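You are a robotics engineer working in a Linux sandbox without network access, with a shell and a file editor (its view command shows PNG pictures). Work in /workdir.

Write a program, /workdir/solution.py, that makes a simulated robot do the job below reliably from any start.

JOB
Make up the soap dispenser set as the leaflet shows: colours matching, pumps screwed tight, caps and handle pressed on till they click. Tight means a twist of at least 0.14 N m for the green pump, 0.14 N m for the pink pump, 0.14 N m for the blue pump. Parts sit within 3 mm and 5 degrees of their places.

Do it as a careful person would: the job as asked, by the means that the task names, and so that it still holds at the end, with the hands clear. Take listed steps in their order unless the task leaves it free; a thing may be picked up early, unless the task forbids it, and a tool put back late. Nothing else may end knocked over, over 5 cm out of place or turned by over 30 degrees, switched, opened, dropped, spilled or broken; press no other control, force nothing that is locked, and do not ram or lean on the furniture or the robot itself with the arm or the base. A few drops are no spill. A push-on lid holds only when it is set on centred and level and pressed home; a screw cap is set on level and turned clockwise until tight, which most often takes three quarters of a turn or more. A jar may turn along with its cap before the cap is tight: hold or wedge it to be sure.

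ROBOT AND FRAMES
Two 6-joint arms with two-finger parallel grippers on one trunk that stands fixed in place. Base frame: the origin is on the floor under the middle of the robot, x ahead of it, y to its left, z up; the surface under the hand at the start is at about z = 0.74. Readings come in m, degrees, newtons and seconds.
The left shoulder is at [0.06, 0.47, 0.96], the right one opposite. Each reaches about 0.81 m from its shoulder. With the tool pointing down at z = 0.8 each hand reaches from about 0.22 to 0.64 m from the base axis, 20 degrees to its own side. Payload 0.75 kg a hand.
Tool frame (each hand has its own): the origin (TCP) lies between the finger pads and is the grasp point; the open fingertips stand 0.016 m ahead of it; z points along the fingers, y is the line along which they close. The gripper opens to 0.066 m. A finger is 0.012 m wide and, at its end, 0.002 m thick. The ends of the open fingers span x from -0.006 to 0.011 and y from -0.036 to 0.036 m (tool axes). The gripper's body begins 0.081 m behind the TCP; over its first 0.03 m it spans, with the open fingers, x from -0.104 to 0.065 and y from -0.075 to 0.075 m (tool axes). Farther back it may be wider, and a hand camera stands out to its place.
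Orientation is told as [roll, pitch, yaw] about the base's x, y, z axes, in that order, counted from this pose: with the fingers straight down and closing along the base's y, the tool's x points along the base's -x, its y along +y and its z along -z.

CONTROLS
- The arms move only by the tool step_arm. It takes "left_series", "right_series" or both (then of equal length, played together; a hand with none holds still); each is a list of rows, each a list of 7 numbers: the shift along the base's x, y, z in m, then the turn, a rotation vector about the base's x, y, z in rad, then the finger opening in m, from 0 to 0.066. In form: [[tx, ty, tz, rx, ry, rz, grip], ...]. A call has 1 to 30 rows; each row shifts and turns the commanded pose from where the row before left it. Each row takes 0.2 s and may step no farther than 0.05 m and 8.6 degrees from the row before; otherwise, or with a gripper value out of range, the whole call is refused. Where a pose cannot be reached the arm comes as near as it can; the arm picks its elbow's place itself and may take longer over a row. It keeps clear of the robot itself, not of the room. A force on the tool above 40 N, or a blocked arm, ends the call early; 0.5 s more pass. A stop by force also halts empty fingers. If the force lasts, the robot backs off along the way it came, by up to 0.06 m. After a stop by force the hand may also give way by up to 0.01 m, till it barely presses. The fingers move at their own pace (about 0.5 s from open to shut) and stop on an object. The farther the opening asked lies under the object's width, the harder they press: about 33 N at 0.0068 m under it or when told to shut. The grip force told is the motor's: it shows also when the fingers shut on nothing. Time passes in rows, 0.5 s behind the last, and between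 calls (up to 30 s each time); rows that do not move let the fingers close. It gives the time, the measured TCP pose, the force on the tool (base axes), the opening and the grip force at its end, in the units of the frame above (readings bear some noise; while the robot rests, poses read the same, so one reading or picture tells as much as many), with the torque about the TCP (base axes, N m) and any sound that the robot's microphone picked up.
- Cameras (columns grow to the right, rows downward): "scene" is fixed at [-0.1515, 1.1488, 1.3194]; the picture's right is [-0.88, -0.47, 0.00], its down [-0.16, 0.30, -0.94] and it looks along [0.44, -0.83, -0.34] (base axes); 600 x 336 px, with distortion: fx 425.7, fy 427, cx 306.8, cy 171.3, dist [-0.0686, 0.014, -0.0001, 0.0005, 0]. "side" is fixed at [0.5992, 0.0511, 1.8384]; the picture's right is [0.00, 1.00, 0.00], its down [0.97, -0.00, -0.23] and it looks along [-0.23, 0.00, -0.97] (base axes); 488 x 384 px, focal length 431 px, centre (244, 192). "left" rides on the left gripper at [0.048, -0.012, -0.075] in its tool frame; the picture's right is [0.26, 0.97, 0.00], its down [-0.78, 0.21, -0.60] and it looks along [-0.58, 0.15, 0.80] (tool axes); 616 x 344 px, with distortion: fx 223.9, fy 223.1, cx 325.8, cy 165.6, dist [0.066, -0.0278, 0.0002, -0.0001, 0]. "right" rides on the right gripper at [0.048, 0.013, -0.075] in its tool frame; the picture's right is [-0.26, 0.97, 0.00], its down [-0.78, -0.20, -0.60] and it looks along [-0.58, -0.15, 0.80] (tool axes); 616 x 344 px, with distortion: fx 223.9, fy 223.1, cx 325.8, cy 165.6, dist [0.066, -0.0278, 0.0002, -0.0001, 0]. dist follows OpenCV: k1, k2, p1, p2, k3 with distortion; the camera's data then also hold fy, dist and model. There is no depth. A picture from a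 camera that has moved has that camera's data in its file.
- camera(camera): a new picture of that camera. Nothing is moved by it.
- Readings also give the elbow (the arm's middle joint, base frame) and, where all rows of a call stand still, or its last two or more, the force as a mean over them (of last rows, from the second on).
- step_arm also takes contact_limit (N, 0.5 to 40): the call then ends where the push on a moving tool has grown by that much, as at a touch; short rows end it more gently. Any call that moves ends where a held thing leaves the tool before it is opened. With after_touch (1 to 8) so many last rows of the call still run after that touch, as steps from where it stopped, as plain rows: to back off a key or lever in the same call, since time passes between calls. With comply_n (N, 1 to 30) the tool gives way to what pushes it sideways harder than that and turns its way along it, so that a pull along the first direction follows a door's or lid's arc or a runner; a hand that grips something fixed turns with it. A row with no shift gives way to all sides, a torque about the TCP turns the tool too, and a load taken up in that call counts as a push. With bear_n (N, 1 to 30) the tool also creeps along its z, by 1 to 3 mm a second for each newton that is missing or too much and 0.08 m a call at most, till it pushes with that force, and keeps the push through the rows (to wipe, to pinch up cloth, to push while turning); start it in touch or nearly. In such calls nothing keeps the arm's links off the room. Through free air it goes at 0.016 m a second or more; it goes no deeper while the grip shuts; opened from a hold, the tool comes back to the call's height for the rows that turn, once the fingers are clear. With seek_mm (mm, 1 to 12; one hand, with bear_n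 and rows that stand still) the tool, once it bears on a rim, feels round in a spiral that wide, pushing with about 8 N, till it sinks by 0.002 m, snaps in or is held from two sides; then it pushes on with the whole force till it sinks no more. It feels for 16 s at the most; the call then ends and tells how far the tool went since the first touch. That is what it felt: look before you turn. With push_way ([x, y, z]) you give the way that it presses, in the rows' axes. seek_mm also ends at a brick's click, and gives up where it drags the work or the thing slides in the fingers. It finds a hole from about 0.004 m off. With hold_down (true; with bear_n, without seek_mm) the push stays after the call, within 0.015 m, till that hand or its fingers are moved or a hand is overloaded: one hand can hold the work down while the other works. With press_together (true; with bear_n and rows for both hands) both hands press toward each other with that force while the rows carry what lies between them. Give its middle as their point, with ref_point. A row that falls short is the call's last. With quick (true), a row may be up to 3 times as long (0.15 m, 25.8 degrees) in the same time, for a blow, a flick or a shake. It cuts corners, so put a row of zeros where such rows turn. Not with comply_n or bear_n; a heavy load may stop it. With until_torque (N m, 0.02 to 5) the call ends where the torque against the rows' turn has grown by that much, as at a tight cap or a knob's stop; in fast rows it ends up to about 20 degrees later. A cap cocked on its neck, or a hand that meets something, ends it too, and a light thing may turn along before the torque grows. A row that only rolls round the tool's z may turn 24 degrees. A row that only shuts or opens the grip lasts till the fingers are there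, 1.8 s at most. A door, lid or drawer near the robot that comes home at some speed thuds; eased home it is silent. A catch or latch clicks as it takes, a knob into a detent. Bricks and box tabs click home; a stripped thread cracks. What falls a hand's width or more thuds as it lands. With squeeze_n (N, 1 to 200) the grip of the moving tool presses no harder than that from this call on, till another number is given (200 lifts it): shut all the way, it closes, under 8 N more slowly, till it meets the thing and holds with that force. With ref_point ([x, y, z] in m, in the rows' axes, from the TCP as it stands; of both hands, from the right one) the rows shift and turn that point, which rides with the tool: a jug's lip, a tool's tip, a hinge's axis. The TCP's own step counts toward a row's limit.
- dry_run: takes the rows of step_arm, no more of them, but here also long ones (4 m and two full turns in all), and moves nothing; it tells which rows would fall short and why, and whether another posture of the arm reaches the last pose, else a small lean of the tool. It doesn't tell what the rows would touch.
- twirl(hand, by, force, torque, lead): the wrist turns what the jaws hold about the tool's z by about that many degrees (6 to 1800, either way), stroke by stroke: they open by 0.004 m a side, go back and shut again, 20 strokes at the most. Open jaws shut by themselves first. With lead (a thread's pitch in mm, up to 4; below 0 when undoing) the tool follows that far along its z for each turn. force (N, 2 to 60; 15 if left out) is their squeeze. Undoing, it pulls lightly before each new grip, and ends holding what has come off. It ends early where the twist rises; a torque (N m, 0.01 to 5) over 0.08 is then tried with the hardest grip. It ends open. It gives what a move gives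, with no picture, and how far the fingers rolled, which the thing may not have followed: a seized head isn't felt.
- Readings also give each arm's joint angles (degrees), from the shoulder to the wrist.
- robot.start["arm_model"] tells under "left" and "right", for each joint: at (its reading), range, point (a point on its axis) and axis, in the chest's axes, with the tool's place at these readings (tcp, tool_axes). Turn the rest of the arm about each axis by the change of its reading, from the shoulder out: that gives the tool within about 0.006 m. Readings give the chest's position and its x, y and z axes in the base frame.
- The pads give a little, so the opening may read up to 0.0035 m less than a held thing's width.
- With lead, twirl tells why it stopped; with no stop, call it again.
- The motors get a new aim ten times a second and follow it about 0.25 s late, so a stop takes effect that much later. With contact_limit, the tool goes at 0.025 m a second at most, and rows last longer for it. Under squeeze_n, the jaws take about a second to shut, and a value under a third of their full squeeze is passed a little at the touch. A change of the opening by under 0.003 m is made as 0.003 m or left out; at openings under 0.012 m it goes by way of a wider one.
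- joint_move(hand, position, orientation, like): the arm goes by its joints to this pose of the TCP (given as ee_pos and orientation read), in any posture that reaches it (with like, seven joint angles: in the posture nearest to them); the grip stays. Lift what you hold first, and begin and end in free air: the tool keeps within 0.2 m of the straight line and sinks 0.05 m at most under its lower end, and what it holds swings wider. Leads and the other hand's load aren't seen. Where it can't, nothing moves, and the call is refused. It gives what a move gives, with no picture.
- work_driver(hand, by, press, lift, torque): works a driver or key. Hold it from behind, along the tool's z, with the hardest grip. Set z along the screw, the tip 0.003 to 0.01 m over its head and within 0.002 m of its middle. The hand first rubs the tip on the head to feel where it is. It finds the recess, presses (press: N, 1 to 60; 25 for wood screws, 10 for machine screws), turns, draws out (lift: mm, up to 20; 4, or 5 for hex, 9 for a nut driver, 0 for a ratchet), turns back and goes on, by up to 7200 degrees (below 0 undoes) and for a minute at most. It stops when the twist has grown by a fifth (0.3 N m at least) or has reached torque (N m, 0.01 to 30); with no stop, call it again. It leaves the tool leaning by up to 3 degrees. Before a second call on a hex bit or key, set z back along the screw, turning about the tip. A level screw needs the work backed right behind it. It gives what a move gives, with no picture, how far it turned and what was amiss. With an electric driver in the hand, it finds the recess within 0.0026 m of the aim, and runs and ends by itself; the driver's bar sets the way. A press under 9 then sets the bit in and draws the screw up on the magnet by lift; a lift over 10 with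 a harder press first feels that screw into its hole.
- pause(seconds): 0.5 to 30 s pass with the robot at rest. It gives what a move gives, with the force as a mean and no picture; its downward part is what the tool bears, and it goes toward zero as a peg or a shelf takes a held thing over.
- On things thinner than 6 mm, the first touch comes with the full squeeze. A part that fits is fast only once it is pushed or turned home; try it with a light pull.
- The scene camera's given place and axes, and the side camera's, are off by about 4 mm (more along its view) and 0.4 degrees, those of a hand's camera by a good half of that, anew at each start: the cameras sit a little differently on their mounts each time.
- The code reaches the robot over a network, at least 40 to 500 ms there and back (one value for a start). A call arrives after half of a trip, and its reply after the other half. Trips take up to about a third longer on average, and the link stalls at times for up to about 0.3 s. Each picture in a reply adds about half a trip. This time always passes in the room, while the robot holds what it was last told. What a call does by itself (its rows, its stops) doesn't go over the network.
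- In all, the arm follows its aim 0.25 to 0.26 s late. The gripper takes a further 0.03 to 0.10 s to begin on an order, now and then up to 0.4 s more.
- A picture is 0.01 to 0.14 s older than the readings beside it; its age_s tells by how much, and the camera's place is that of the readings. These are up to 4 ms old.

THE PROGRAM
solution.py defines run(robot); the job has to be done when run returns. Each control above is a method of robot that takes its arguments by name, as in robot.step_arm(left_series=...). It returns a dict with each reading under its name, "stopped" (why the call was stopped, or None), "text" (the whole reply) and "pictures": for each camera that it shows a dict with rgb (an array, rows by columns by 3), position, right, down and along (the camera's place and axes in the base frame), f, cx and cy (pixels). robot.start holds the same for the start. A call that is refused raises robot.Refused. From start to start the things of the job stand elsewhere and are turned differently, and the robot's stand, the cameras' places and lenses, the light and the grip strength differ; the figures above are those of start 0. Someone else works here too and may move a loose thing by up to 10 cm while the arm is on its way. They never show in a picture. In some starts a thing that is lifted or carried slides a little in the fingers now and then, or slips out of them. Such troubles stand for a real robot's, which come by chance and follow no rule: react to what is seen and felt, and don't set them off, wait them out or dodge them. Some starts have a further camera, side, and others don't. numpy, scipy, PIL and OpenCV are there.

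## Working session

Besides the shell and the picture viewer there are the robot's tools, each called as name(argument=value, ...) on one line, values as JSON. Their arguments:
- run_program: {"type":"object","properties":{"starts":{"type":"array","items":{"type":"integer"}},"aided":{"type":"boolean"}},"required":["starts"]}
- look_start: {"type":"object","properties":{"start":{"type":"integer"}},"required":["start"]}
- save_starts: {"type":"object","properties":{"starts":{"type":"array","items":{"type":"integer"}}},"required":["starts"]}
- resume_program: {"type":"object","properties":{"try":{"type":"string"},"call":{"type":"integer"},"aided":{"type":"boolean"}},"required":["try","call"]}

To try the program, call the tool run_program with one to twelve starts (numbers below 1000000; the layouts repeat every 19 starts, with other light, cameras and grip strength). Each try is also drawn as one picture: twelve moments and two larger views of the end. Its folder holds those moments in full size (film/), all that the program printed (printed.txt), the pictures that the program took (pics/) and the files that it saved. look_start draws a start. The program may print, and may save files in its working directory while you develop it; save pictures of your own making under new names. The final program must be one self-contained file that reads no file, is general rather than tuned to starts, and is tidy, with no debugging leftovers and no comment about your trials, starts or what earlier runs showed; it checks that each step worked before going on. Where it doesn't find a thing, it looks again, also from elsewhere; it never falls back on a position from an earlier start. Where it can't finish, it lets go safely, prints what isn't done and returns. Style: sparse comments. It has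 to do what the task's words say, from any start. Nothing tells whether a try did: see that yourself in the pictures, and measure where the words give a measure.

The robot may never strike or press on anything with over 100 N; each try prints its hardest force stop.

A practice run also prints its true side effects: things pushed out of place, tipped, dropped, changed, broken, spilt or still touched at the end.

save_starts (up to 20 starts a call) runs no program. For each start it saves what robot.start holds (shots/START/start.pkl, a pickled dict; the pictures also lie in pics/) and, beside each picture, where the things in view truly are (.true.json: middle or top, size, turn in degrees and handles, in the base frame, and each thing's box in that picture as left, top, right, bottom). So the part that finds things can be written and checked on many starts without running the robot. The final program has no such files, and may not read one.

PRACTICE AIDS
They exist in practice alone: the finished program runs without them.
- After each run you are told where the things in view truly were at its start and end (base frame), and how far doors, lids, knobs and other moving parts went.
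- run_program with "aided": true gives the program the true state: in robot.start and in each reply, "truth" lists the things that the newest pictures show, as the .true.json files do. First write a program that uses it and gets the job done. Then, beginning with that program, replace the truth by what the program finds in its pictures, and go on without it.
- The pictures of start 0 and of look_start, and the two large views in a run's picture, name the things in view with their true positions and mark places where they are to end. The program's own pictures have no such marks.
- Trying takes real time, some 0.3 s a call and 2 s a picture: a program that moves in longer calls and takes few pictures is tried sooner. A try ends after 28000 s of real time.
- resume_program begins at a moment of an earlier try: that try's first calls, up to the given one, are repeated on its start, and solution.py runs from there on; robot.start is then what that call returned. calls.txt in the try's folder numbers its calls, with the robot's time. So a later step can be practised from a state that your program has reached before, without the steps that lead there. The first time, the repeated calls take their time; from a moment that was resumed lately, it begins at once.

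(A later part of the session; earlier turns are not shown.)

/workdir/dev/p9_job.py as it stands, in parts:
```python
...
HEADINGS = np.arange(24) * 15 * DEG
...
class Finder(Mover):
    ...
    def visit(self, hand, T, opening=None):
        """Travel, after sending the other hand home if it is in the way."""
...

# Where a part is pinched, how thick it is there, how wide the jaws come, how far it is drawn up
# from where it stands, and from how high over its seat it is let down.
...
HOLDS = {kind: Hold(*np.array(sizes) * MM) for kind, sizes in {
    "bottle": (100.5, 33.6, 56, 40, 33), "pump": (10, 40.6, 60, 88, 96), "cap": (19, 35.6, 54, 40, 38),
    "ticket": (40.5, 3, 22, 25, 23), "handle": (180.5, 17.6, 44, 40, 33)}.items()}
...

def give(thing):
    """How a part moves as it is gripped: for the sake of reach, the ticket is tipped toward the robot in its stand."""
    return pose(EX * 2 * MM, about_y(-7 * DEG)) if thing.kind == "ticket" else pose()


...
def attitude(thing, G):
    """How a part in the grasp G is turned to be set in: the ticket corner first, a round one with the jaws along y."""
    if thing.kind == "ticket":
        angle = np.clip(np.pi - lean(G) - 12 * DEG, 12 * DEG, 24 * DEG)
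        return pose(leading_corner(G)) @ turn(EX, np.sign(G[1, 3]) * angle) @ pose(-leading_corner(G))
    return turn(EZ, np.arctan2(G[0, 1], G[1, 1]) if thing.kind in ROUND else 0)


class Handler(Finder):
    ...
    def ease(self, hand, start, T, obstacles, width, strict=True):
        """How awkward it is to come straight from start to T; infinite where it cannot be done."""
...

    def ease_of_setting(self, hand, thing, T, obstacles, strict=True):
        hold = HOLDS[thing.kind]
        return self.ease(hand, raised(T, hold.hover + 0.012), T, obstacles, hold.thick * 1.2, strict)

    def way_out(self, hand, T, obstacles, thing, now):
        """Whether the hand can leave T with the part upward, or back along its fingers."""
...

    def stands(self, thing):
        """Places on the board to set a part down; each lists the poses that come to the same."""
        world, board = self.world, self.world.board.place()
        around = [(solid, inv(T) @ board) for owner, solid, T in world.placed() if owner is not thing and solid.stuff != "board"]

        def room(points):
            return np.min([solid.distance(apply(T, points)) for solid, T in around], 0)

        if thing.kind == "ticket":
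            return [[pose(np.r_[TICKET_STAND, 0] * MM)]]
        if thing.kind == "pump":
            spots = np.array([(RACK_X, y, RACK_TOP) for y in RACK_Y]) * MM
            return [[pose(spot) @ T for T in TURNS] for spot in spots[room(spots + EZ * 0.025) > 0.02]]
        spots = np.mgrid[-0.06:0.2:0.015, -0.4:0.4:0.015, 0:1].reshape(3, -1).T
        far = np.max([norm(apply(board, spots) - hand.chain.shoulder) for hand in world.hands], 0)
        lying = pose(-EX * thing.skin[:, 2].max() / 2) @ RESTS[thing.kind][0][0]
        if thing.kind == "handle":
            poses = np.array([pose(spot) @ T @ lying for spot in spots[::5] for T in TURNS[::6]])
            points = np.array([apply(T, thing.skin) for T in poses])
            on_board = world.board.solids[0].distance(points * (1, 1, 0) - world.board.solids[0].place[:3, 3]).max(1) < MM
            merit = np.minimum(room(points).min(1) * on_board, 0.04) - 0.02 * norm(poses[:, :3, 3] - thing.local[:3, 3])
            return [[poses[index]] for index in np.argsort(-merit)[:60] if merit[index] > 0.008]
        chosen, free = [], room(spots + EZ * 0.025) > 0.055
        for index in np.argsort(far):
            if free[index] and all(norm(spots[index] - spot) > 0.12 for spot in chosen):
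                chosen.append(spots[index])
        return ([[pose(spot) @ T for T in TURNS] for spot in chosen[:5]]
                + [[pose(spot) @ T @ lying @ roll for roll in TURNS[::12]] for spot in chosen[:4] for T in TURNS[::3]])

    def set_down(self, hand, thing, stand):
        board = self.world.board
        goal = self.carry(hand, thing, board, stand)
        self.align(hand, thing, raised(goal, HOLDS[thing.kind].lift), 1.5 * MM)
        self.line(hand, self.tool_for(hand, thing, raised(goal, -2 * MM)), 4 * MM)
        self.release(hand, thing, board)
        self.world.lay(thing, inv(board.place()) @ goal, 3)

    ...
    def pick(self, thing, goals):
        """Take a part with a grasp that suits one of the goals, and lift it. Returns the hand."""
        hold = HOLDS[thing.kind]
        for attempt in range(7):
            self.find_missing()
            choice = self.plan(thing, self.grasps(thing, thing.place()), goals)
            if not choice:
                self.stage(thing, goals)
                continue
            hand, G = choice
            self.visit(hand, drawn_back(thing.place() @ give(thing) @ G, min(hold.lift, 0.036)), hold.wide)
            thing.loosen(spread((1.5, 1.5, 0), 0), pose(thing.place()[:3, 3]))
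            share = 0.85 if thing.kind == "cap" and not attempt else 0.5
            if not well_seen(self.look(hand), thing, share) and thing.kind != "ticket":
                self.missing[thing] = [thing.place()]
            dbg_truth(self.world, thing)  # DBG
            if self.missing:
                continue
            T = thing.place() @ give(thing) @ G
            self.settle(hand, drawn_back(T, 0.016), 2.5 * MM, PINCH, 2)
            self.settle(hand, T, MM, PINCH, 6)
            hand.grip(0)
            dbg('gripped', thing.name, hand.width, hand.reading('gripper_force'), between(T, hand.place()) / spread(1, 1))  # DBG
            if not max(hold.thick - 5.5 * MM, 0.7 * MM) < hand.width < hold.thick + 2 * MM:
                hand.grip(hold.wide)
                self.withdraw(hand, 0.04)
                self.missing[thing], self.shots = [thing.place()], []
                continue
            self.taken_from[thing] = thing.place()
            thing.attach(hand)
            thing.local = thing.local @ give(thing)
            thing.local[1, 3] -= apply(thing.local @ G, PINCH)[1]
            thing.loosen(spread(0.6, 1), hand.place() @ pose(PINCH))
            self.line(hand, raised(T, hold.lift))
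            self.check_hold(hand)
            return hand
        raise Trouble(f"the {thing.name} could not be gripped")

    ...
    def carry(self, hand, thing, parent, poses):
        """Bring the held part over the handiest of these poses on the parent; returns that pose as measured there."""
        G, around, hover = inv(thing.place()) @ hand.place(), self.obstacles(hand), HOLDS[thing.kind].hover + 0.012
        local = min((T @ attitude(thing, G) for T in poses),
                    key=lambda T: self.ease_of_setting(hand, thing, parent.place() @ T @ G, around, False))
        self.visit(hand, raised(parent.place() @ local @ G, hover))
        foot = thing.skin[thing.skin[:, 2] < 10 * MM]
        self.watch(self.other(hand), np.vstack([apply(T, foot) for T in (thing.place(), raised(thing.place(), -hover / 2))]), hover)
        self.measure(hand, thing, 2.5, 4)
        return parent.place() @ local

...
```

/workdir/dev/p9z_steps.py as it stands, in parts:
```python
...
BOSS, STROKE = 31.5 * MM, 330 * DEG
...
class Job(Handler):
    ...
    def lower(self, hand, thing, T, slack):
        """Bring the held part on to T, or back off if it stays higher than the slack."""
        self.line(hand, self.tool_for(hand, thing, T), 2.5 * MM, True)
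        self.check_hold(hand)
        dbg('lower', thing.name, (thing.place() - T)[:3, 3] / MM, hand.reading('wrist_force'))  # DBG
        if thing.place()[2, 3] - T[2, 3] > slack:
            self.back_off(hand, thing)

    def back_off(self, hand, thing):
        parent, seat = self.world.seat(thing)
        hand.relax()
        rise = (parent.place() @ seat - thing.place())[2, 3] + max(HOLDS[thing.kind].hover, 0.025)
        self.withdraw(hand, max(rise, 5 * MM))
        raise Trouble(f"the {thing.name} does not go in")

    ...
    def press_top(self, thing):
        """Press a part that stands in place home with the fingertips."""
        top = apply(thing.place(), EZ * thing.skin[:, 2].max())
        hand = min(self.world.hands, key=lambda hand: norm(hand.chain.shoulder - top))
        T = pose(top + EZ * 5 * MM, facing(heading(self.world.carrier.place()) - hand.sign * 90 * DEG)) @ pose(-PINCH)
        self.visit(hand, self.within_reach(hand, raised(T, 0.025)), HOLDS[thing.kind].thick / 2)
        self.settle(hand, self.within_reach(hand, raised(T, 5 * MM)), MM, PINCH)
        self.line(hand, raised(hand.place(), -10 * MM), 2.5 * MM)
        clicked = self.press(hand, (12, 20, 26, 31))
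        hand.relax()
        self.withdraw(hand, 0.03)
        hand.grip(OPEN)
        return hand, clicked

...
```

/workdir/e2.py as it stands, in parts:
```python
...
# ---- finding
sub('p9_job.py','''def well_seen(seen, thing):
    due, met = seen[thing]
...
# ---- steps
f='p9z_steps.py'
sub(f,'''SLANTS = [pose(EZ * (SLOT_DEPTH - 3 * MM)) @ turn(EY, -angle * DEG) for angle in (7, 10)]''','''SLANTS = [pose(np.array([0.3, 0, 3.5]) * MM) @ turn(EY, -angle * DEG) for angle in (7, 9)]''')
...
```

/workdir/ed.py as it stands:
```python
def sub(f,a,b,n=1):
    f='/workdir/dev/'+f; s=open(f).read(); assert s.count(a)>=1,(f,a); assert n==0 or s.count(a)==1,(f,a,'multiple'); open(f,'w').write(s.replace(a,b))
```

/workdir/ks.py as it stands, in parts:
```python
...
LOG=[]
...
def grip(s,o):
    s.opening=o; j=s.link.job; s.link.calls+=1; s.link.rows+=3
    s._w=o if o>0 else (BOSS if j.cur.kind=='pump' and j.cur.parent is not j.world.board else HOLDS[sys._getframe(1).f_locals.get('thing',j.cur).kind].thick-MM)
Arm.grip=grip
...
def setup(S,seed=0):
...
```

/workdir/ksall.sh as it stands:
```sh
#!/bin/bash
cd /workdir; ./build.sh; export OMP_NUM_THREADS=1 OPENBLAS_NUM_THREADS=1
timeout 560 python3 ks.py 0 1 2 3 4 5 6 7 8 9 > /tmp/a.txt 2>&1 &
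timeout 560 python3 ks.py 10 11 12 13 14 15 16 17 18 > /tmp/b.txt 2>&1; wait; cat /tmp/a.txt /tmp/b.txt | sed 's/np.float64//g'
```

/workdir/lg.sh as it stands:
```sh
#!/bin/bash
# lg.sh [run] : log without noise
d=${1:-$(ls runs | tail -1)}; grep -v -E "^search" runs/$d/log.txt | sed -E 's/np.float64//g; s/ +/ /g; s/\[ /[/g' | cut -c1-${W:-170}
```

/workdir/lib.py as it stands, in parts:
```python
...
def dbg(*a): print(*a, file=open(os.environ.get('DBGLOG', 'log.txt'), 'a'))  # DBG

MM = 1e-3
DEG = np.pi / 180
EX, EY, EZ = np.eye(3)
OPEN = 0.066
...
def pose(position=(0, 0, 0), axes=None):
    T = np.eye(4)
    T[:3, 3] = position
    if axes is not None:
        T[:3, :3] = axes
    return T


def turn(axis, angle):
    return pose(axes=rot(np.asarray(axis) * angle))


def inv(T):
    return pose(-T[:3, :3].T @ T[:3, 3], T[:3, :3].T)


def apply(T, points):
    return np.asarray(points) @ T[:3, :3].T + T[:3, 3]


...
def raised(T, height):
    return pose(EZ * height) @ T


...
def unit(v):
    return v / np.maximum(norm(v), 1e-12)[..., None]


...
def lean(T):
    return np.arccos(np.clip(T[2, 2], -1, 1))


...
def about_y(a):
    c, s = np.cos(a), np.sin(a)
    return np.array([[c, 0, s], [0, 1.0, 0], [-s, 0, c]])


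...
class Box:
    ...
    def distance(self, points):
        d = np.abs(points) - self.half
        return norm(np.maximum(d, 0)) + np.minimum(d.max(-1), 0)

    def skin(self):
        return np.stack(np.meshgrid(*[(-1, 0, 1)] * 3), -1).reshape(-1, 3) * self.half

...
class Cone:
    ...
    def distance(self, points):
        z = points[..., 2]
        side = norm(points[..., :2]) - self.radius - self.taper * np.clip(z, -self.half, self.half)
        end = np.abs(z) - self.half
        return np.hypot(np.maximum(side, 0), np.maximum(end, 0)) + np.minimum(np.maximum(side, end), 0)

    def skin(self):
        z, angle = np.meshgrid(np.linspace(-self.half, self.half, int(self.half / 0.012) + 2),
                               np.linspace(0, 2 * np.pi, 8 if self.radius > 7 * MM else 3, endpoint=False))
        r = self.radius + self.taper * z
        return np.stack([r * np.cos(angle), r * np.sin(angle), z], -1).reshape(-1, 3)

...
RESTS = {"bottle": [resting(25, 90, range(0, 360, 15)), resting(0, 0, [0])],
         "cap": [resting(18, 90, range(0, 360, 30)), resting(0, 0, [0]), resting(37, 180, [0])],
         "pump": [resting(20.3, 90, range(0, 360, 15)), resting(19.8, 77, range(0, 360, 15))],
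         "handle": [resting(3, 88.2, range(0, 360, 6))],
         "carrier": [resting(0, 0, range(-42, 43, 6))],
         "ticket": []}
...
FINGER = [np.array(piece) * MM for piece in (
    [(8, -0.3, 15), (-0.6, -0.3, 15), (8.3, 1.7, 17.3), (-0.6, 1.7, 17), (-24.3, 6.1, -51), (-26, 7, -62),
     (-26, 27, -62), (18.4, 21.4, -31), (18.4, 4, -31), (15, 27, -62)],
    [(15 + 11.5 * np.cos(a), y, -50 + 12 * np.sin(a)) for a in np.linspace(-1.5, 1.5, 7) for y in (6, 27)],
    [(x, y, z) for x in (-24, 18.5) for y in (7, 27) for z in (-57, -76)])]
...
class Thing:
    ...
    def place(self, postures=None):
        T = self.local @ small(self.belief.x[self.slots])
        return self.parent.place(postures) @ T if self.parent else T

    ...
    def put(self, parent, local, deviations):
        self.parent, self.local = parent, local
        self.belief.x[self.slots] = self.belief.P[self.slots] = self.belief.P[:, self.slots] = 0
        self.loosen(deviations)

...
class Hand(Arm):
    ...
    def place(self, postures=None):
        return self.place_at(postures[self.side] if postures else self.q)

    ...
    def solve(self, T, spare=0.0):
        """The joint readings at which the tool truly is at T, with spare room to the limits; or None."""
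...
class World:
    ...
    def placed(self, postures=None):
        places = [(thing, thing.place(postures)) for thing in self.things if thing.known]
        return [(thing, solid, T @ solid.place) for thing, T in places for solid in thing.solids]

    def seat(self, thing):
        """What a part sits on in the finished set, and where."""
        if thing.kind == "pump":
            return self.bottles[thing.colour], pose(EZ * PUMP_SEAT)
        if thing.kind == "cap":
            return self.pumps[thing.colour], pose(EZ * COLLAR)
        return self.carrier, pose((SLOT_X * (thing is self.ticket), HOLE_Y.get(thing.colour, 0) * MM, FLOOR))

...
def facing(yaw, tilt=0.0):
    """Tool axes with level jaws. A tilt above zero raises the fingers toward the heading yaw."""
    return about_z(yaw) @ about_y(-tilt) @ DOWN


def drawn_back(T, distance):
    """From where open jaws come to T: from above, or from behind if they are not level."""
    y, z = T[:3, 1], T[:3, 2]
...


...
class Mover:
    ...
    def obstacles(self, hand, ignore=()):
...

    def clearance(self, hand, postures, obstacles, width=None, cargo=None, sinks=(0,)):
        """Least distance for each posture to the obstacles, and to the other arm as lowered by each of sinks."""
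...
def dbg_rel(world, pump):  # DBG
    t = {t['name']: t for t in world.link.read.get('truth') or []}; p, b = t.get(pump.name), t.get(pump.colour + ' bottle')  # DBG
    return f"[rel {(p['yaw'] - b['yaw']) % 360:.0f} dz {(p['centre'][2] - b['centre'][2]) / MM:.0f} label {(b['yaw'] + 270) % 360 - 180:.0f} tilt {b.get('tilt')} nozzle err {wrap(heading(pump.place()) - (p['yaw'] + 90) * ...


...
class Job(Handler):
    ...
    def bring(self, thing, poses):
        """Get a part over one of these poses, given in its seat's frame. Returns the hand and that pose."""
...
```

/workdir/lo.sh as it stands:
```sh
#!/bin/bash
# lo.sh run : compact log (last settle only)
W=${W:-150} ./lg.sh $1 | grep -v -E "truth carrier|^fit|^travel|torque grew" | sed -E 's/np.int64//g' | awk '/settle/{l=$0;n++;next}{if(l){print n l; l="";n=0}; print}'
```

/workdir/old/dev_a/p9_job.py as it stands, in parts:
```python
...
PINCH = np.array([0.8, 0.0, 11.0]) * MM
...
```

```bash
cd /workdir && W=130 ./lo.sh 026_start26 | sed -n '12,45p'; cat runs/026_start28/printed.txt | head; sed -n '88,96p' runs/026_start28/calls.txt | cut -c1-200
```

```text
CHECKPOINT pink bottle 40 time 105.5 13:25:35
plan pink bottle 77 left tilt 38
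 truth pink bottle true [226. 322. 53.] tilt 0 yaw -129.0 est-true [0.3 0.7 0.2] lean 0.0
6 settle [-0.2 -0.1 1.2 -0. -0.4 0.2]
gripped pink bottle 0.0 25.4 [1.43 0.67 -0.27 -0.12 0.27 0.06]
 truth pink bottle true [184. 187. 25.] tilt 90 yaw -163.0 est-true [0.3 -0.1 -0.1] lean 90.0
plan handle 179 left tilt 90
plan handle 124 left tilt 90
plan handle 179 left tilt 90
 truth handle true [145. 270. 94.] tilt 0 yaw -90.0 est-true [-0.6 -0.6 0.5] lean 0.1
4 settle [-0.2 -0.5 0.9 0.1 0.2 -0. ]
gripped handle 0.0168 32.8 [1.28 -0.02 -0.59 -0.1 -0.14 0.09]
 truth handle true [-3. 257. 49.] tilt 89 yaw 90.0 est-true [1. 0.8 0.6] lean 88.6
2 settle [0.4 -1.1 0.2 -0.1 -0.1 -0.1]
TROUBLE 71 no hand can bring the pink bottle to its place
TROUBLE 71 no hand can bring the pink bottle to its place
TROUBLE 71 no hand can bring the pink bottle to its place
TROUBLE 71 no hand can bring the pink bottle to its place
TROUBLE 71 no hand can bring the pink bottle to its place
TROUBLE 71 no hand can bring the pink bottle to its place
TROUBLE 71 no hand can bring the pink bottle to its place
Stopped: the blue bottle was not found. Not done: blue bottle, green pump, pink pump, blue pump, green cap, pink cap, blue cap, ticket, handle.
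88 234.6 s step_arm
89 235.9 s step_arm
90 237.2 s step_arm
91 238.9 s step_arm
92 240.7 s step_arm
93 242.8 s step_arm
94 248.3 s step_arm
95 248.6 s camera
96 254.1 s step_arm
```

```bash
cd /workdir && W=130 ./lo.sh 026_start25 | grep -E "gripped|TROUBLE|CHECK|heard|plan blue" | grep -v "not found" | tail -32; grep -h -E "^(plan|gripped) .* bottle" runs/025_start*/log.txt runs/026_start36/log.txt | awk '/plan/{t=$NF;next}{print t,$0}' | sort -n | tail -9
```

```text
gripped pink bottle 0.0442 32.8 [1.17 0.87 -0.62 -0.15 -0.16 -0.41]
gripped pink bottle 0.0442 32.9 [0.81 0.01 -0.92 0.33 0.22 -0.02]
gripped pink bottle 0.0445 32.7 [0.91 0.48 -0.56 0.9 -0.34 -0.47]
gripped pink bottle 0.0445 33.1 [-0.03 -0.7 -3.37 1.36 1.01 0.15]
gripped pink bottle 0.0445 32.9 [-0.57 0.51 -1.94 -0.19 0.05 -0.49]
gripped pink bottle 0.0442 33.1 [0.35 0.19 -0.46 -0.31 0.06 0.3 ]
TROUBLE 213 the pink bottle could not be gripped
gripped pink bottle 0.0442 32.7 [-0.4 0.2 0.1 0.02 0.12 -0.02]
gripped pink bottle 0.0442 32.4 [1.14 0.5 -1.67 -0.23 0.25 0.33]
gripped pink bottle 0.0442 33.1 [0.22 0.53 -1.3 -0.27 -0.1 0.15]
gripped pink bottle 0.0442 33.2 [-0.93 -0.29 -0.51 -0.22 0.12 -0.05]
gripped pink bottle 0.0442 33.3 [-0.38 -0.37 -1.44 0.02 0.08 -0.08]
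gripped pink bottle 0.0445 32.9 [1.01 0.42 -2.66 -0.3 -0.21 0.32]
gripped pink bottle 0.0442 32.9 [0.7 0.32 -0.84 -0.04 0.41 0.13]
TROUBLE 296 the pink bottle could not be gripped
gripped pink bottle 0.0442 33.3 [0.33 0.01 -0.67 0.44 0.5 -0.12]
gripped pink bottle 0.0442 33.6 [-0.8 -1.08 0.04 0.02 -0.21 -0.25]
gripped pink bottle 0.0316 33.1 [0.48 -1.72 2.45 0.05 -0.13 -0.03]
CHECKPOINT blue bottle 344 time 696.8 13:34:33
plan blue bottle 95 left tilt 52
gripped blue bottle 0.0445 33.1 [-0.18 -0.72 -0.24 0.35 -0.19 -0.29]
plan blue bottle 95 left tilt 52
gripped blue bottle 0.0442 32.5 [-0.68 -0.57 -0.74 -0.1 -0.03 -0.11]
plan blue bottle 96 left tilt 52
gripped blue bottle 0.0445 33.1 [0.13 0.46 -0.8 0.1 -0.16 -0.21]
plan blue bottle 96 left tilt 52
gripped blue bottle 0.0445 32.8 [-0.25 -0.17 -1.22 0.04 0.19 -0.06]
plan blue bottle 97 left tilt 52
gripped blue bottle 0.0445 32.8 [0.48 1.3 -0.84 0.19 0.09 0.2 ]
plan blue bottle 98 left tilt 52
 ! 419 ['heard: thud']
gripped blue bottle 0.0 22.9 [-0.07 -0.82 -0.22 -0.09 -0.4 -0.12]
-3.] gripped blue bottle 0.0319 31.6 [-0.77 -1.75  1.38 -0.42 -0.21  0.24]
0 gripped green bottle 0.0317 33.4 [-0.44 -0.19 -0.34 -0.13  0.04 -0.04]
0 gripped pink bottle 0.0319 33.2 [-0.08 -0.34 -1.75 -0.04 -0.19 -0.06]
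0.] gripped pink bottle 0.0324 32.7 [-0.24  0.65 -1.65  0.35 -0.28 -0.22]
2.] gripped pink bottle 0.0319 32.4 [ 0.02  0.24 -1.58 -0.04  0.05 -0.26]
3.] gripped blue bottle 0.0318 32.5 [-0.44  0.72 -0.41 -0.26  0.27 -0.21]
5 gripped blue bottle 0.0321 32.9 [-0.83  0.14 -0.33  0.03  0.07 -0.08]
7.] gripped green bottle 0.0317 32.7 [ 0.24 -1.16 -0.15 -0.25 -0.31 -0.08]
14.] gripped blue bottle 0.0318 32.9 [-0.97  0.97 -0.23  0.08  0.58  0.3 ]
```

```bash
cd /workdir && W=150 ./lo.sh 026_start36 | grep -E "^(enter|votes|label|TROUBLE|MISSING|CHECK|corners|wedge True)" | sed -E 's/nozzle err//; s/tilt 0//' | cut -c1-112; W=130 ./lo.sh 026_start36 | sed -n '/CHECKPOINT ticket/,$p' | grep -v -E "^enter|CHECK|corners"
```

```text
CHECKPOINT green bottle 14 time 39.9 13:24:39
enter green bottle [-0.52 1.89 -6.44] [1.1 -0.6 1.5]
CHECKPOINT pink bottle 35 time 99.8 13:25:28
enter pink bottle [1.61 -1.67 3.87] [3.3 -3.2 2.4]
enter pink bottle [0.29 0.96 -2.55] [2.5 -2.7 -0.2]
CHECKPOINT blue bottle 61 time 156.5 13:26:24
enter blue bottle [-0.95 1.18 -6.95] [1. -2.4 1.3]
CHECKPOINT green pump 82 time 209.4 13:27:16
enter green pump [0.96 -0.61 -4.34] [0.2 -1.2 1.6]
wedge True -10.0 [rel 355 dz 26 label -123 tilt 3  28]
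votes ........................................... # 
label 84 72 [rel 356 dz 26 label 63   1]
votes ############################################# 
label 60 3 [rel 356 dz 26 label 63   2]
votes .............-############################### 
label 1 3 [rel 355 dz 26 label 4   1]
CHECKPOINT pink pump 169 time 426.4 13:31:42
enter pink pump [0.62 -0.06 -3.93] [3.7 6.4 0. ]
wedge True -11.0 [rel 3 dz 25 label -121 tilt 6  18]
wedge True -8.0 [rel 3 dz 26 label -124 tilt 5  21]
votes ######## .................................... 
label -123 10 [rel 3 dz 26 label -123   -8]
votes ........................................-- - 
label -123 5 [rel 3 dz 26 label -123   -8]
votes ---.......+################################ 
label -2 4 [rel 3 dz 26 label 0   -8]
CHECKPOINT blue pump 256 time 620.2 13:35:24
enter blue pump [-1.59 0.3 -5.5 ] [1.1 0.6 1.2]
wedge True -8.0 [rel 263 dz 25 label -23 tilt 6  21]
wedge True 15.0 [rel 262 dz 26 label -46 tilt 4  45]
votes ############################################# 
label -40 8 [rel 262 dz 26 label -46   -7]
votes ####+-....................................... 
label -43 3 [rel 262 dz 26 label -46   -7]
votes ##++ --- #################################### 
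label -35 12 [rel 262 dz 26 label -3   -6]
votes #########################+................... 
label -5 3 [rel 262 dz 26 label -3   -6]
votes ##++ --....-+################################ 
label -15 18 [rel 262 dz 26 label 2   -6]
votes ############################ ................ 
label 2 3 [rel 262 dz 26 label 2   -6]
CHECKPOINT green cap 364 time 867.1 13:39:44
MISSING green cap
enter green cap [0.22 -0.73 -5.98] [-5. -8.8 -0.3]
enter green cap [0.9 -0.28 -3.62] [-1.7 -1.4 1.8]
CHECKPOINT pink cap 402 time 969.6 13:41:32
enter pink cap [-0.79 0.38 -3.83] [-6. -9.4 -1.9]
enter pink cap [0.44 0.32 -4.39] [0.1 0.4 2.1]
CHECKPOINT blue cap 428 time 1019.8 13:42:33
enter blue cap [0.24 0.98 -3.77] [1.3 1.1 2.1]
enter blue cap [0.36 -0.32 -4.37] [0.5 1.6 2.1]
CHECKPOINT ticket 452 time 1067.5 13:43:27
enter ticket [0.18 0.62 -6.09] [-1. -1.1 1.8]
corners [2.15 -32.86 5.07] [-0.51 35.07 19.99]
CHECKPOINT handle 479 time 1125.3 13:44:35
enter handle [0.59 -1.26 1.28] [5. -9.2 4.1]
enter handle [0.65 1.92 0.35] [-3.1 2.8 -1.2]
enter handle [-0.49 1.34 -9.29] [1.6 -1.7 -0.1]
plan ticket 42 left tilt 15
 truth ticket true [150. 20. 21.] tilt 0 yaw -90.0 est-true [0.5 -0. 0. ] lean 0.6
5 settle [-0.2 -0.8 -0.4 0.2 -0. -0.3]
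gripped ticket 0.0019 33.0 [-0.84 0.01 -0.13 0.28 -0.16 -0.11]
 truth ticket true [-46. -2. 65.] tilt 15 yaw -88.0 est-true [-0. -0.5 0.5] lean 14.9
6 settle [-0.3 0.6 -0. -0.3 -0.3 0. ]
lower ticket [0.86 0.3 0.48] [-0.6 -1.3 2.6]
lower ticket [1.66 2.4 2.09] [-4.9 8.2 6.2]
 truth ticket true [-44. -4. 39.] tilt 15 yaw -89.0 est-true [1.6 0.6 -0.2] lean 15.5
confirm ticket ((21), (13)) 0.5
 truth ticket true [-40. 0. 27.] tilt 0 yaw -91.0 est-true [-0.1 0.2 0.5] lean 0.1
plan handle 12 left tilt 0
 truth handle true [145. 270. 94.] tilt 0 yaw -90.0 est-true [-0.3 1.7 0.4] lean 0.1
7 settle [0.3 -0.5 1.9 0. -0.2 0.1]
gripped handle 0.0145 31.4 [-0.79 0.55 -2.36 0.03 0.33 -0.07]
 truth handle true [-2. -1. 146.] tilt 0 yaw -91.0 est-true [1. -0.4 -0. ] lean 1.1
5 settle [0.6 -0.4 1.5 -0.6 -0.5 0. ]
lower handle [1.38 1.24 0.1 ] [0. -0.9 1.8]
press 9 [414.85 81.33 935.57] [-0.5 -0.6 9.8] 0.0141
press 16 [414.95 81.43 934.66] [0.3 0.1 14.8] 0.0139
press 22 [414.75 81.63 931.75] [1.1 -2.7 19.2] 0.0141
press 27 [414.03 82.81 924.91] [2.4 -3.1 19. ] 0.0122
3 settle [0.3 -0.8 -0.1 -0.3 -0.3 -0.2]
 ! 515 ['heard: snap']
press 12 [415.15 79.67 958.91] [3. -2. 23.6] 0.0084
confirm handle ((114), (101)) -0.1
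 truth handle true [-2. 0. 101.] tilt 0 yaw -90.0 est-true [0.2 0.2 -0.6] lean 0.4
```

```bash
cd /workdir && W=150 ./lg.sh 026_start36 | grep -B2 -A12 "MISSING" | grep -E "^fit|truth|search|MISS" | cut -c1-150 | head -8; grep -h "^boss" runs/02[56]_start*/log.txt | tr -d '[]' | awk '{printf "%.0f:%.1f ", $2*1000, $5-16.8-4}' | tr ' ' '\n' | sort -t: -k2 -n | tr '\n' ' '
```

```text
fit 367 ['r'] boar:11/11 grca:0/98
MISSING green cap
 truth green cap true [1. -380. 18.] tilt 0 yaw 171.0 est-true [-65.7 -26.8 0.5] lean 0.0
fit 367 ['r'] boar:11/11 grca:0/98
fit 370 ['r'] boar:94/114 carr:13/16 blbo:9/10 grpu:6/7 pipu:3/5 blpu:9/11 blca:25/25
fit 370 ['r', 'r'] boar:111/131 carr:13/16 blbo:9/10 grpu:6/7 pipu:3/5 blpu:9/11 grca:22/24 blca:25/25
fit 370 ['r', 'r'] boar:111/131 carr:13/16 blbo:9/10 grpu:6/7 pipu:3/5 blpu:9/11 grca:22/24 blca:25/25
fit 370 ['r', 'r'] boar:111/131 carr:13/16 blbo:9/10 grpu:6/7 pipu:3/5 blpu:9/11 grca:31/31 blca:25/25
30:1.6 30:1.7 30:1.8 30:2.2 30:2.3 30:2.3 30:2.4 30:2.5 30:2.6 30:2.7 30:2.8 30:2.8 30:2.9 30:2.9 30:3.0 30:3.1 30:3.1 30:3.1 30:3.2 30:3.3 30:3.3 30:3.4 30:3.4 30:3.4 30:3.5 30:3.5 30:3.5 30:3.6 30:3.6 30:3.6 30:3.6 30:3.6 30:3.7 30:3.7 30:3.7 30:3.7 30:3.7 30:3.8 30:3.9 30:4.0 30:4.0 30:4.0 30:4.0 30:4.0 30:4.1 30:4.1 30:4.1 30:4.1 30:4.1 30:4.2 30:4.3 30:4.3 30:4.4 30:4.5 30:4.5 30:4.6 30:4.6 30:4.6 30:4.7 30:4.7 30:4.7 30:4.7 30:4.8 30:4.8 30:4.8 30:5.0 30:5.0 30:5.0 30:5.0 30:5.1 30:5.2 30:5.3 30:5.6 30:5.7 30:5.7 30:5.7 0:7.8 17:8.3 18:9.6 
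```

```bash
cd /workdir && python3 - <<'E'
from ed import sub
f='p9_job.py'
s=open('dev/'+f).read()
a=s.index('# Where a part is pinched'); b=s.index('def give(thing)')
s=s[:a]+'''# How far a part is drawn up from where it stands, and from how high over its seat it is let down.
LIFT = {"bottle": 0.04, "pump": 0.088, "cap": 0.04, "ticket": 0.025, "handle": 0.04}
HOVER = {"bottle": 0.045, "pump": 0.108, "cap": 0.05, "ticket": 0.035, "handle": 0.045}
TURNS = [turn(EZ, angle) for angle in HEADINGS]
# The tool's pose in the part's own frame, how thick the part is there, and how wide the jaws come.
Grasp = namedtuple("Grasp", "tool thick wide")
Family = namedtuple("Family", "cost grasps")


def grasp(spot, thick, yaw, tilt, roll=0):
    """From millimetres and degrees. The fingertips reach down to the spot and no lower."""
    axes = facing(yaw * DEG, tilt * DEG)
    pinch = pose(-EZ * ((FINGER[0][:4] - PINCH) @ axes[2]).min(), axes)
    tool = pose(np.array(spot) * MM, about_y(roll * DEG)) @ pinch @ pose(-PINCH)
    return Grasp(tool, thick * MM, min((thick + 21) * MM, OPEN))


def grasp_families(kind):
    """Grasps that differ only by the part's symmetry, with their cost, the cheapest first."""
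    if kind == "ticket":
        return [Family(tilt, [grasp((0, side * 25, 32.5), 3, -side * 90, tilt)]) for tilt in range(9, 46, 3) for side in (1, -1)]
    if kind == "handle":
        return ([Family(tilt, [grasp((0, 0, 168), 17.6, yaw, tilt)]) for tilt in range(0, 49, 8) for yaw in (90, -90)]
                + [Family(80 + abs(tilt), [grasp((-side * 6.3, 0, 180.5), 17.6, yaw, tilt, side * 90)])
                   for tilt in (0, 15, -15, 30, -30, 45) for yaw in (90, -90) for side in (1, -1)])
    tilts = (0, 5, 12, 22, 30, -15, 38, 45, 52, -28, 60, 75, -45, 90, 105, 120, 135) + (150, -135) * (kind == "cap")
    places = {"bottle": [(0, 95.5, 33.6), (140, 55, 49.4)], "pump": [(0, 3.7, 40.6)], "cap": [(0, 12, 35.6)]}[kind]
    return [Family(cost + max(tilt, -2 * tilt), [grasp((0, 0, height), thick, yaw, tilt) for yaw in HEADINGS / DEG])
            for cost, height, thick in places for tilt in tilts]


'''+s[b:]
a=s.index('    def ease_of_setting'); b=s.index('    def stands(')
s=s[:a]+'''    def way_out(self, hand, thing, now, grip, obstacles):
        """Whether the hand can take the part away from now upward, or back along its fingers."""
        T, cargo = raised(now @ grip.tool, LIFT[thing.kind]), apply(inv(grip.tool), thing.skin)
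        for way in (EZ, unit(EZ - T[:3, 2]), -T[:3, 2]):
            postures = [hand.solve(pose(way * far) @ T) for far in np.arange(1, 9) * 0.015]
            postures = [q for q in postures if q is not None]
            if len(postures) > 2 and self.clearance(hand, postures, obstacles, grip.wide, cargo, ()).min() > 7 * MM:
                return True
        return False

    def grasps(self, thing, now):
        """For each family and hand, the easiest grasp that gets the part away from now, with both costs."""
        itself, now = [(solid, now @ solid.place) for solid in thing.solids], now @ give(thing)
        for family, hand in itertools.product(grasp_families(thing.kind), self.world.hands):
            around, costs = self.obstacles(hand, [thing]), []
            for grip in family.grasps:
                T = now @ grip.tool
                costs.append(60 * abs(T[2, 1]) + self.ease(hand, drawn_back(T, LIFT[thing.kind]), T, around + itself, grip.wide))
            for index in np.argsort(costs)[:np.isfinite(costs).sum()]:
                if self.way_out(hand, thing, now, family.grasps[index], around):
                    yield family.cost, family.cost + costs[index], hand, family.grasps[index]
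                    break

    def plan(self, thing, grasps, goals):
        """The hand and grasp that take the part to one of the goals most easily, or None."""
        best, choice = np.inf, None
        for least, cost, hand, grip in grasps:
            if least >= best:
                break
            around = self.obstacles(hand, [thing])
            for goal in goals if cost < best else []:
                T = goal @ attitude(thing, grip.tool) @ grip.tool
                total = cost + self.ease(hand, raised(T, HOVER[thing.kind]), T, around, grip.thick * 1.2)
                if total < best:
                    best, choice = total, (hand, grip)
        if choice: dbg('plan', thing.name, round(best), choice[0].side, 'tilt', round(180 - lean(choice[1].tool) / DEG), 'body' * (choice[1].thick > .045))  # DBG
        return choice

'''+s[b:]
open('dev/'+f,'w').write(s)
sub(f,'raised(goal, HOLDS[thing.kind].lift)','raised(goal, LIFT[thing.kind])')
sub(f,'''        hold = HOLDS[thing.kind]
        for attempt in range(7):''','''        higher = 0.0
        for attempt in range(7):''')
sub(f,'''            hand, G = choice
            self.visit(hand, drawn_back(thing.place() @ give(thing) @ G, min(hold.lift, 0.036)), hold.wide)''','''            hand, (G, thick, wide) = choice
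            self.visit(hand, drawn_back(thing.place() @ give(thing) @ G, min(LIFT[thing.kind], 0.036)), wide)''')
sub(f,'''            T = thing.place() @ give(thing) @ G
''','''            T = raised(thing.place() @ give(thing) @ G, higher)
''')
sub(f,'''            if not max(hold.thick - 5.5 * MM, 0.7 * MM) < hand.width < hold.thick + 2 * MM:
                hand.grip(hold.wide)''','''            if not max(thick - 5.5 * MM, 0.7 * MM) < hand.width < thick + 2 * MM:
                higher += 1.5 * MM * np.sign(hand.width - thick)
                hand.grip(wide)''')
sub(f,'raised(T, hold.lift))','raised(T, LIFT[thing.kind]))')
sub(f,'''        G, around, hover = inv(thing.place()) @ hand.place(), self.obstacles(hand), HOLDS[thing.kind].hover + 0.012
        local = min((T @ attitude(thing, G) for T in poses),
                    key=lambda T: self.ease_of_setting(hand, thing, parent.place() @ T @ G, around, False))
''','''        G, around, hover = inv(thing.place()) @ hand.place(), self.obstacles(hand), HOVER[thing.kind]
        poses = poses @ attitude(thing, G)
        costs = [self.ease(hand, raised(T, hover), T, around, hand.width * 1.25, False) for T in parent.place() @ poses @ G]
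        local = poses[np.argmin(costs)]
''')
f='p9z_steps.py'
sub(f,'max(HOLDS[thing.kind].hover, 0.025)','0.8 * HOVER[thing.kind]')
sub(f,'HOLDS[thing.kind].thick / 2)','thing.solids[0].radius)')
s=open('ks.py').read()
s=s.replace("(BOSS if j.cur.kind=='pump' and j.cur.parent is not j.world.board else HOLDS[sys._getframe(1).f_locals.get('thing',j.cur).kind].thick-MM)","sys._getframe(1).f_locals.get('thick',BOSS+MM)-MM")
open('ks.py','w').write(s)
E
grep -n HOLDS dev/*.py; ./ksall.sh | cut -c1-330
```

```text
0 [0.36 0.08] b:3l0 b:3l0 b:5l0 p:69r38 p:50r22 p:36r12 c:52r38 c:30r22 c:38r5 t:37l9 h:6l0 | calls 348 rows 2985 pics 55 cpu 34 
1 [ 0.36 -0.07] b:27l22 b:27l22 b:44l30 p:31r12 p:18r0 p:18r0 c:11r5 c:2r0 c:4r0 t:38r15 h:41l24 | calls 346 rows 3140 pics 55 cpu 39 
2 [ 0.31 -0.02] b:4l0 b:9l5 b:24l12 p:33r12 p:19r0 p:18r0 c:14r5 c:7r5 c:2r0 t:36l12 h:18l8 | calls 347 rows 3249 pics 55 cpu 74 
3 [ 0.31 -0.07] b:40l12 b:21l12 b:36l30 p:21r0 p:19r0 p:19r0 c:4r0 c:2r0 c:5r0 t:36r9 h:33l24 | calls 346 rows 3179 pics 55 cpu 30 
4 [0.31 0.08] b:33l22 b:3l0 b:3l0 p:64r30 p:45r22 p:30r12 c:67r30 c:31r22 c:10r5 t:37l9 h:5l0 | calls 348 rows 3037 pics 55 cpu 35 
5 [ 0.31 -0.12] b:3r0 b:39l22 b:56l38 p:18r0 p:18r0 p:18r0 c:30r22 c:3r0 c:2r0 t:37r9 h:45l32 | calls 346 rows 3272 pics 55 cpu 52 
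6 [ 0.41 -0.12] b:31l22 b:51l45x4 b:78l52 p:27r5 p:18r0 p:18r0 c:16r5 c:4r0 c:4r0 t:41r15 h:138l90 | calls 366 rows 3294 pics 60 cpu 36 {('pink bottle', ('board', 'handle', 'l', 'line', 'set_down')): (0.1), ('pink bottle', ('board', 'handle', 'l', 'relax', 'release')): (0.1)}
7 [ 0.41 -0.07] b:22l12 b:62l38 b:57l38 p:36r12 p:23r5 p:18r0 c:15r12 c:9r0 c:7r0 t:47r15 h:54l32 | calls 346 rows 3160 pics 55 cpu 58 
8 [0.36 0.03] b:240l75 b:21l12 b:16l12 p:54r30 p:39r12 p:25r5 c:40r22 c:17r12 c:6r0 t:37l12 h:13l0 | calls 347 rows 3195 pics 55 cpu 54 
9 [ 0.41 -0.02] b:8l5 b:28l22x4 b:36l22 p:48r22 p:35r12 p:23r0 c:29r22 c:67r30 c:3r0 t:59l33 h:123l90 | calls 367 rows 3354 pics 60 cpu 45 {('pink bottle', ('board', 'handle', 'l', 'line', 'set_down')): (0.1), ('pink bottle', ('board', 'handle', 'l', 'relax', 'release')): (0.1)}
10 [ 0.31 -0.02] b:3l0 b:8l5 b:23l12 p:34r12 p:20r0 p:18r0 c:14r12 c:2r0 c:2r0 t:36r12 h:18l8 | calls 347 rows 3273 pics 55 cpu 71 
11 [ 0.31 -0.02] b:3l0 b:8l5 b:23l12 p:35r12 p:21r0 p:19r0 c:17r5 c:2r0 c:11r0 t:36r12 h:18l8 | calls 347 rows 3188 pics 55 cpu 49 
12 [ 0.41 -0.02] b:8l5 b:22l12 b:36l22 p:49r22 p:36r12 p:23r5 c:28r22 c:15r12 c:33r5 t:61r33 h:38l24 | calls 346 rows 3111 pics 55 cpu 48 
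13 [0.31 0.08] b:5l0 b:3l0 b:10l0 p:62r30 p:44r22 p:29r5 c:52r30 c:33r12 c:9r5 t:37l9 h:5l0 | calls 348 rows 3139 pics 55 cpu 28 
14 [0.36 0.03] b:4l0 b:4l0 b:23l12 p:54r30 p:39r12 p:25r5 c:34r22 c:21r12 c:5r0 t:37l12 h:12l0 | calls 347 rows 3038 pics 55 cpu 40 
15 [ 0.31 -0.07] b:8l0 b:42l22 b:38l30 p:21r0 p:19r0 p:19r0 c:2r0 c:2r0 c:2r0 t:36r9 h:34l24 | calls 347 rows 3207 pics 55 cpu 37 
16 [ 0.31 -0.07] b:6l0 b:20l12 b:37l22 p:21r0 p:18r0 p:19r0 c:2r0 c:21r12 c:17r5 t:36r9 h:32l16 | calls 346 rows 3247 pics 55 cpu 53 
17 [0.41 0.08] b:3l0 b:4l0 b:12l5 p:77r45 p:59r30 p:44r22 c:62r38 c:54r30 c:25r22 t:39l15 h:10l0 | calls 348 rows 3035 pics 55 cpu 39 
18 [0.36 0.03] b:25l12 b:3l0 b:16l12 p:54r30 p:38r12 p:25r5 c:37r22 c:36r12 c:8r0 t:37l12 h:13l0 | calls 347 rows 2973 pics 55 cpu 36 
```

```bash
cd /workdir && cat > t26.py <<'E'
# random drop poses: can the planner recover? t26.py kind n seed
from ks import *
kind,n,seed=sys.argv[1],int(sys.argv[2]),int(sys.argv[3]); rng=np.random.default_rng(seed); ok=0
for k in range(n):
    S=int(rng.choice([0,1,2,3,4,5,7,12,13,14,17])); w,job=setup(S); LOG.clear()
    order=[*w.bottles.values(),*w.pumps.values(),*w.caps.values(),w.ticket,w.handle]
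    th=rng.choice([t for t in order if t.kind==kind])
    for t in order[:order.index(th)]: t.put(*w.seat(t),np.zeros(6))
    while 1:
        r=rng.integers(len(RESTS[kind])) if kind!='bottle' else 0
        if kind=='cap' and r==1: continue
        T=pose((rng.uniform(-.1,.24),rng.uniform(-.42,.42),0))@turn(EZ,rng.uniform(0,7))@RESTS[kind][r][0]
        p=apply(w.board.place()@T,th.skin); l=apply(T,th.skin.mean(0))
        if -.1<l[0]<.25 and min(s.distance(apply(inv(U),p)).min() for t,s,U in w.placed() if t is not th and s.stuff!='board')>.003: break
    th.put(w.board,T,np.zeros(6)); job.cur=th; t0=time.time()
    try: job.bring(th,TURNS[::12] if kind=='handle' else TURNS); res='ok'; ok+=1
    except Trouble as e: res=str(e)[:28]
    print(S,th.name,(l[:2]/MM).round(),T[:3,2].round(1),res,'picks',sum(x.startswith('gripped') for x in LOG),round(time.time()-t0),'s',flush=True)
print(kind,ok,'/',n)
E
export OMP_NUM_THREADS=1 OPENBLAS_NUM_THREADS=1; (timeout 280 python3 t26.py bottle 14 0; timeout 280 python3 t26.py handle 8 0) > /tmp/a.txt 2>&1 & (timeout 280 python3 t26.py pump 14 0;  timeout 280 python3 t26.py cap 14 0) > /tmp/b.txt 2>&1; wait; cat /tmp/a.txt /tmp/b.txt
```

```text
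14 pink bottle [-66. 255.] [0.3 0.9 0. ] ok picks 1 2 s
0 blue bottle [ -92. -382.] [-0. -1.  0.] ok picks 1 3 s
5 pink bottle [160. -55.] [0.8 0.6 0. ] ok picks 1 3 s
13 blue bottle [176. 307.] [-0.1  1.   0. ] ok picks 1 31 s
13 blue bottle [ 50. 315.] [-0.  1.  0.] ok picks 1 5 s
13 green bottle [-87. 408.] [-0.8  0.6  0. ] ok picks 1 2 s
12 green bottle [173. 439.] [0.9 0.4 0. ] ok picks 1 7 s
0 pink bottle [ 195. -132.] [ 0.4 -0.9  0. ] ok picks 2 14 s
13 blue bottle [ 17. 393.] [ 1.  -0.1  0. ] ok picks 1 7 s
4 blue bottle [ 115. -266.] [ 0.8 -0.6  0. ] no hand can bring the blue b picks 0 2 s
1 blue bottle [ 243. -447.] [ 0.4 -0.9  0. ] ok picks 1 8 s
2 pink bottle [-25. 192.] [1.  0.1 0. ] ok picks 1 3 s
1 blue bottle [ 137. -320.] [-0.7  0.7  0. ] no hand can bring the blue b picks 0 4 s
2 pink bottle [213. 117.] [-0.2  1.   0. ] ok picks 2 12 s
bottle 12 / 14
14 handle [ 131. -369.] [1.  0.1 0. ] no hand can bring the handle picks 0 1 s
12 handle [-42. 325.] [0.3 0.9 0. ] ok picks 1 8 s
0 handle [ -93. -456.] [-0. -1.  0.] ok picks 1 4 s
14 handle [ 126. -226.] [-0.7 -0.8  0. ] no hand can bring the handle picks 0 1 s
2 handle [ 150. -170.] [0.8 0.6 0. ] no hand can bring the handle picks 0 1 s
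3 handle [  96. -309.] [-0. -1.  0.] no hand can bring the handle picks 0 1 s
14 handle [-26. 367.] [-1.   0.1  0. ] ok picks 1 7 s
2 handle [242. 465.] [0.9 0.4 0. ] ok picks 1 10 s
handle 4 / 8
14 pink pump [ -73. -415.] [ 0.8 -0.5  0.2] ok picks 1 2 s
2 pink pump [ 94. 183.] [-0.8 -0.6  0.2] ok picks 1 7 s
7 blue pump [-83. 304.] [1.  0.2 0. ] ok picks 1 3 s
13 blue pump [-53. 296.] [-0.8 -0.6  0.2] ok picks 1 2 s
0 green pump [ -91. -332.] [-0. -1.  0.] ok picks 1 3 s
4 pink pump [121. -88.] [0.7 0.6 0.2] ok picks 1 2 s
13 blue pump [-67. 178.] [-0.8 -0.5  0.2] ok picks 2 10 s
4 green pump [189. 374.] [-0.8  0.6  0. ] ok picks 1 9 s
5 blue pump [ 197. -244.] [-0.3 -0.9  0.2] ok picks 1 2 s
4 green pump [181. 258.] [-0.1  1.   0. ] ok picks 2 5 s
13 blue pump [  -2. -294.] [-1. -0.  0.] ok picks 1 2 s
0 blue pump [ -36. -372.] [-0.9  0.3  0.2] ok picks 1 1 s
17 green pump [-46. 380.] [-0.8  0.6  0. ] ok picks 1 2 s
12 green pump [229. -44.] [0.9 0.4 0.2] no hand can bring the green  picks 0 0 s
pump 13 / 14
14 pink cap [ -71. -416.] [ 0.8 -0.6  0. ] ok picks 1 3 s
12 blue cap [ 85. 365.] [ 0. -0. -1.] ok picks 2 8 s
13 blue cap [ 198. -408.] [ 0.4 -0.9  0. ] ok picks 1 3 s
14 green cap [ -90. -316.] [-0. -0. -1.] ok picks 2 7 s
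5 pink cap [ 45. 427.] [0.8 0.6 0. ] ok picks 1 3 s
7 pink cap [ 82. 332.] [1.  0.3 0. ] ok picks 2 5 s
5 pink cap [ 203. -229.] [-0. -0. -1.] ok picks 2 5 s
4 green cap [181. 259.] [-0.1  1.   0. ] ok picks 2 5 s
13 blue cap [  -3. -294.] [-1. -0.  0.] ok picks 1 2 s
0 blue cap [ -22. -376.] [-0.  0. -1.] ok picks 2 4 s
17 green cap [-47. 381.] [-0.8  0.6  0. ] ok picks 1 1 s
12 green cap [ 50. 382.] [-0. -0. -1.] ok picks 2 6 s
17 green cap [238. 377.] [-0. -0. -1.] ok picks 2 11 s
7 blue cap [69. 25.] [ 0. -0. -1.] ok picks 2 9 s
cap 14 / 14
```

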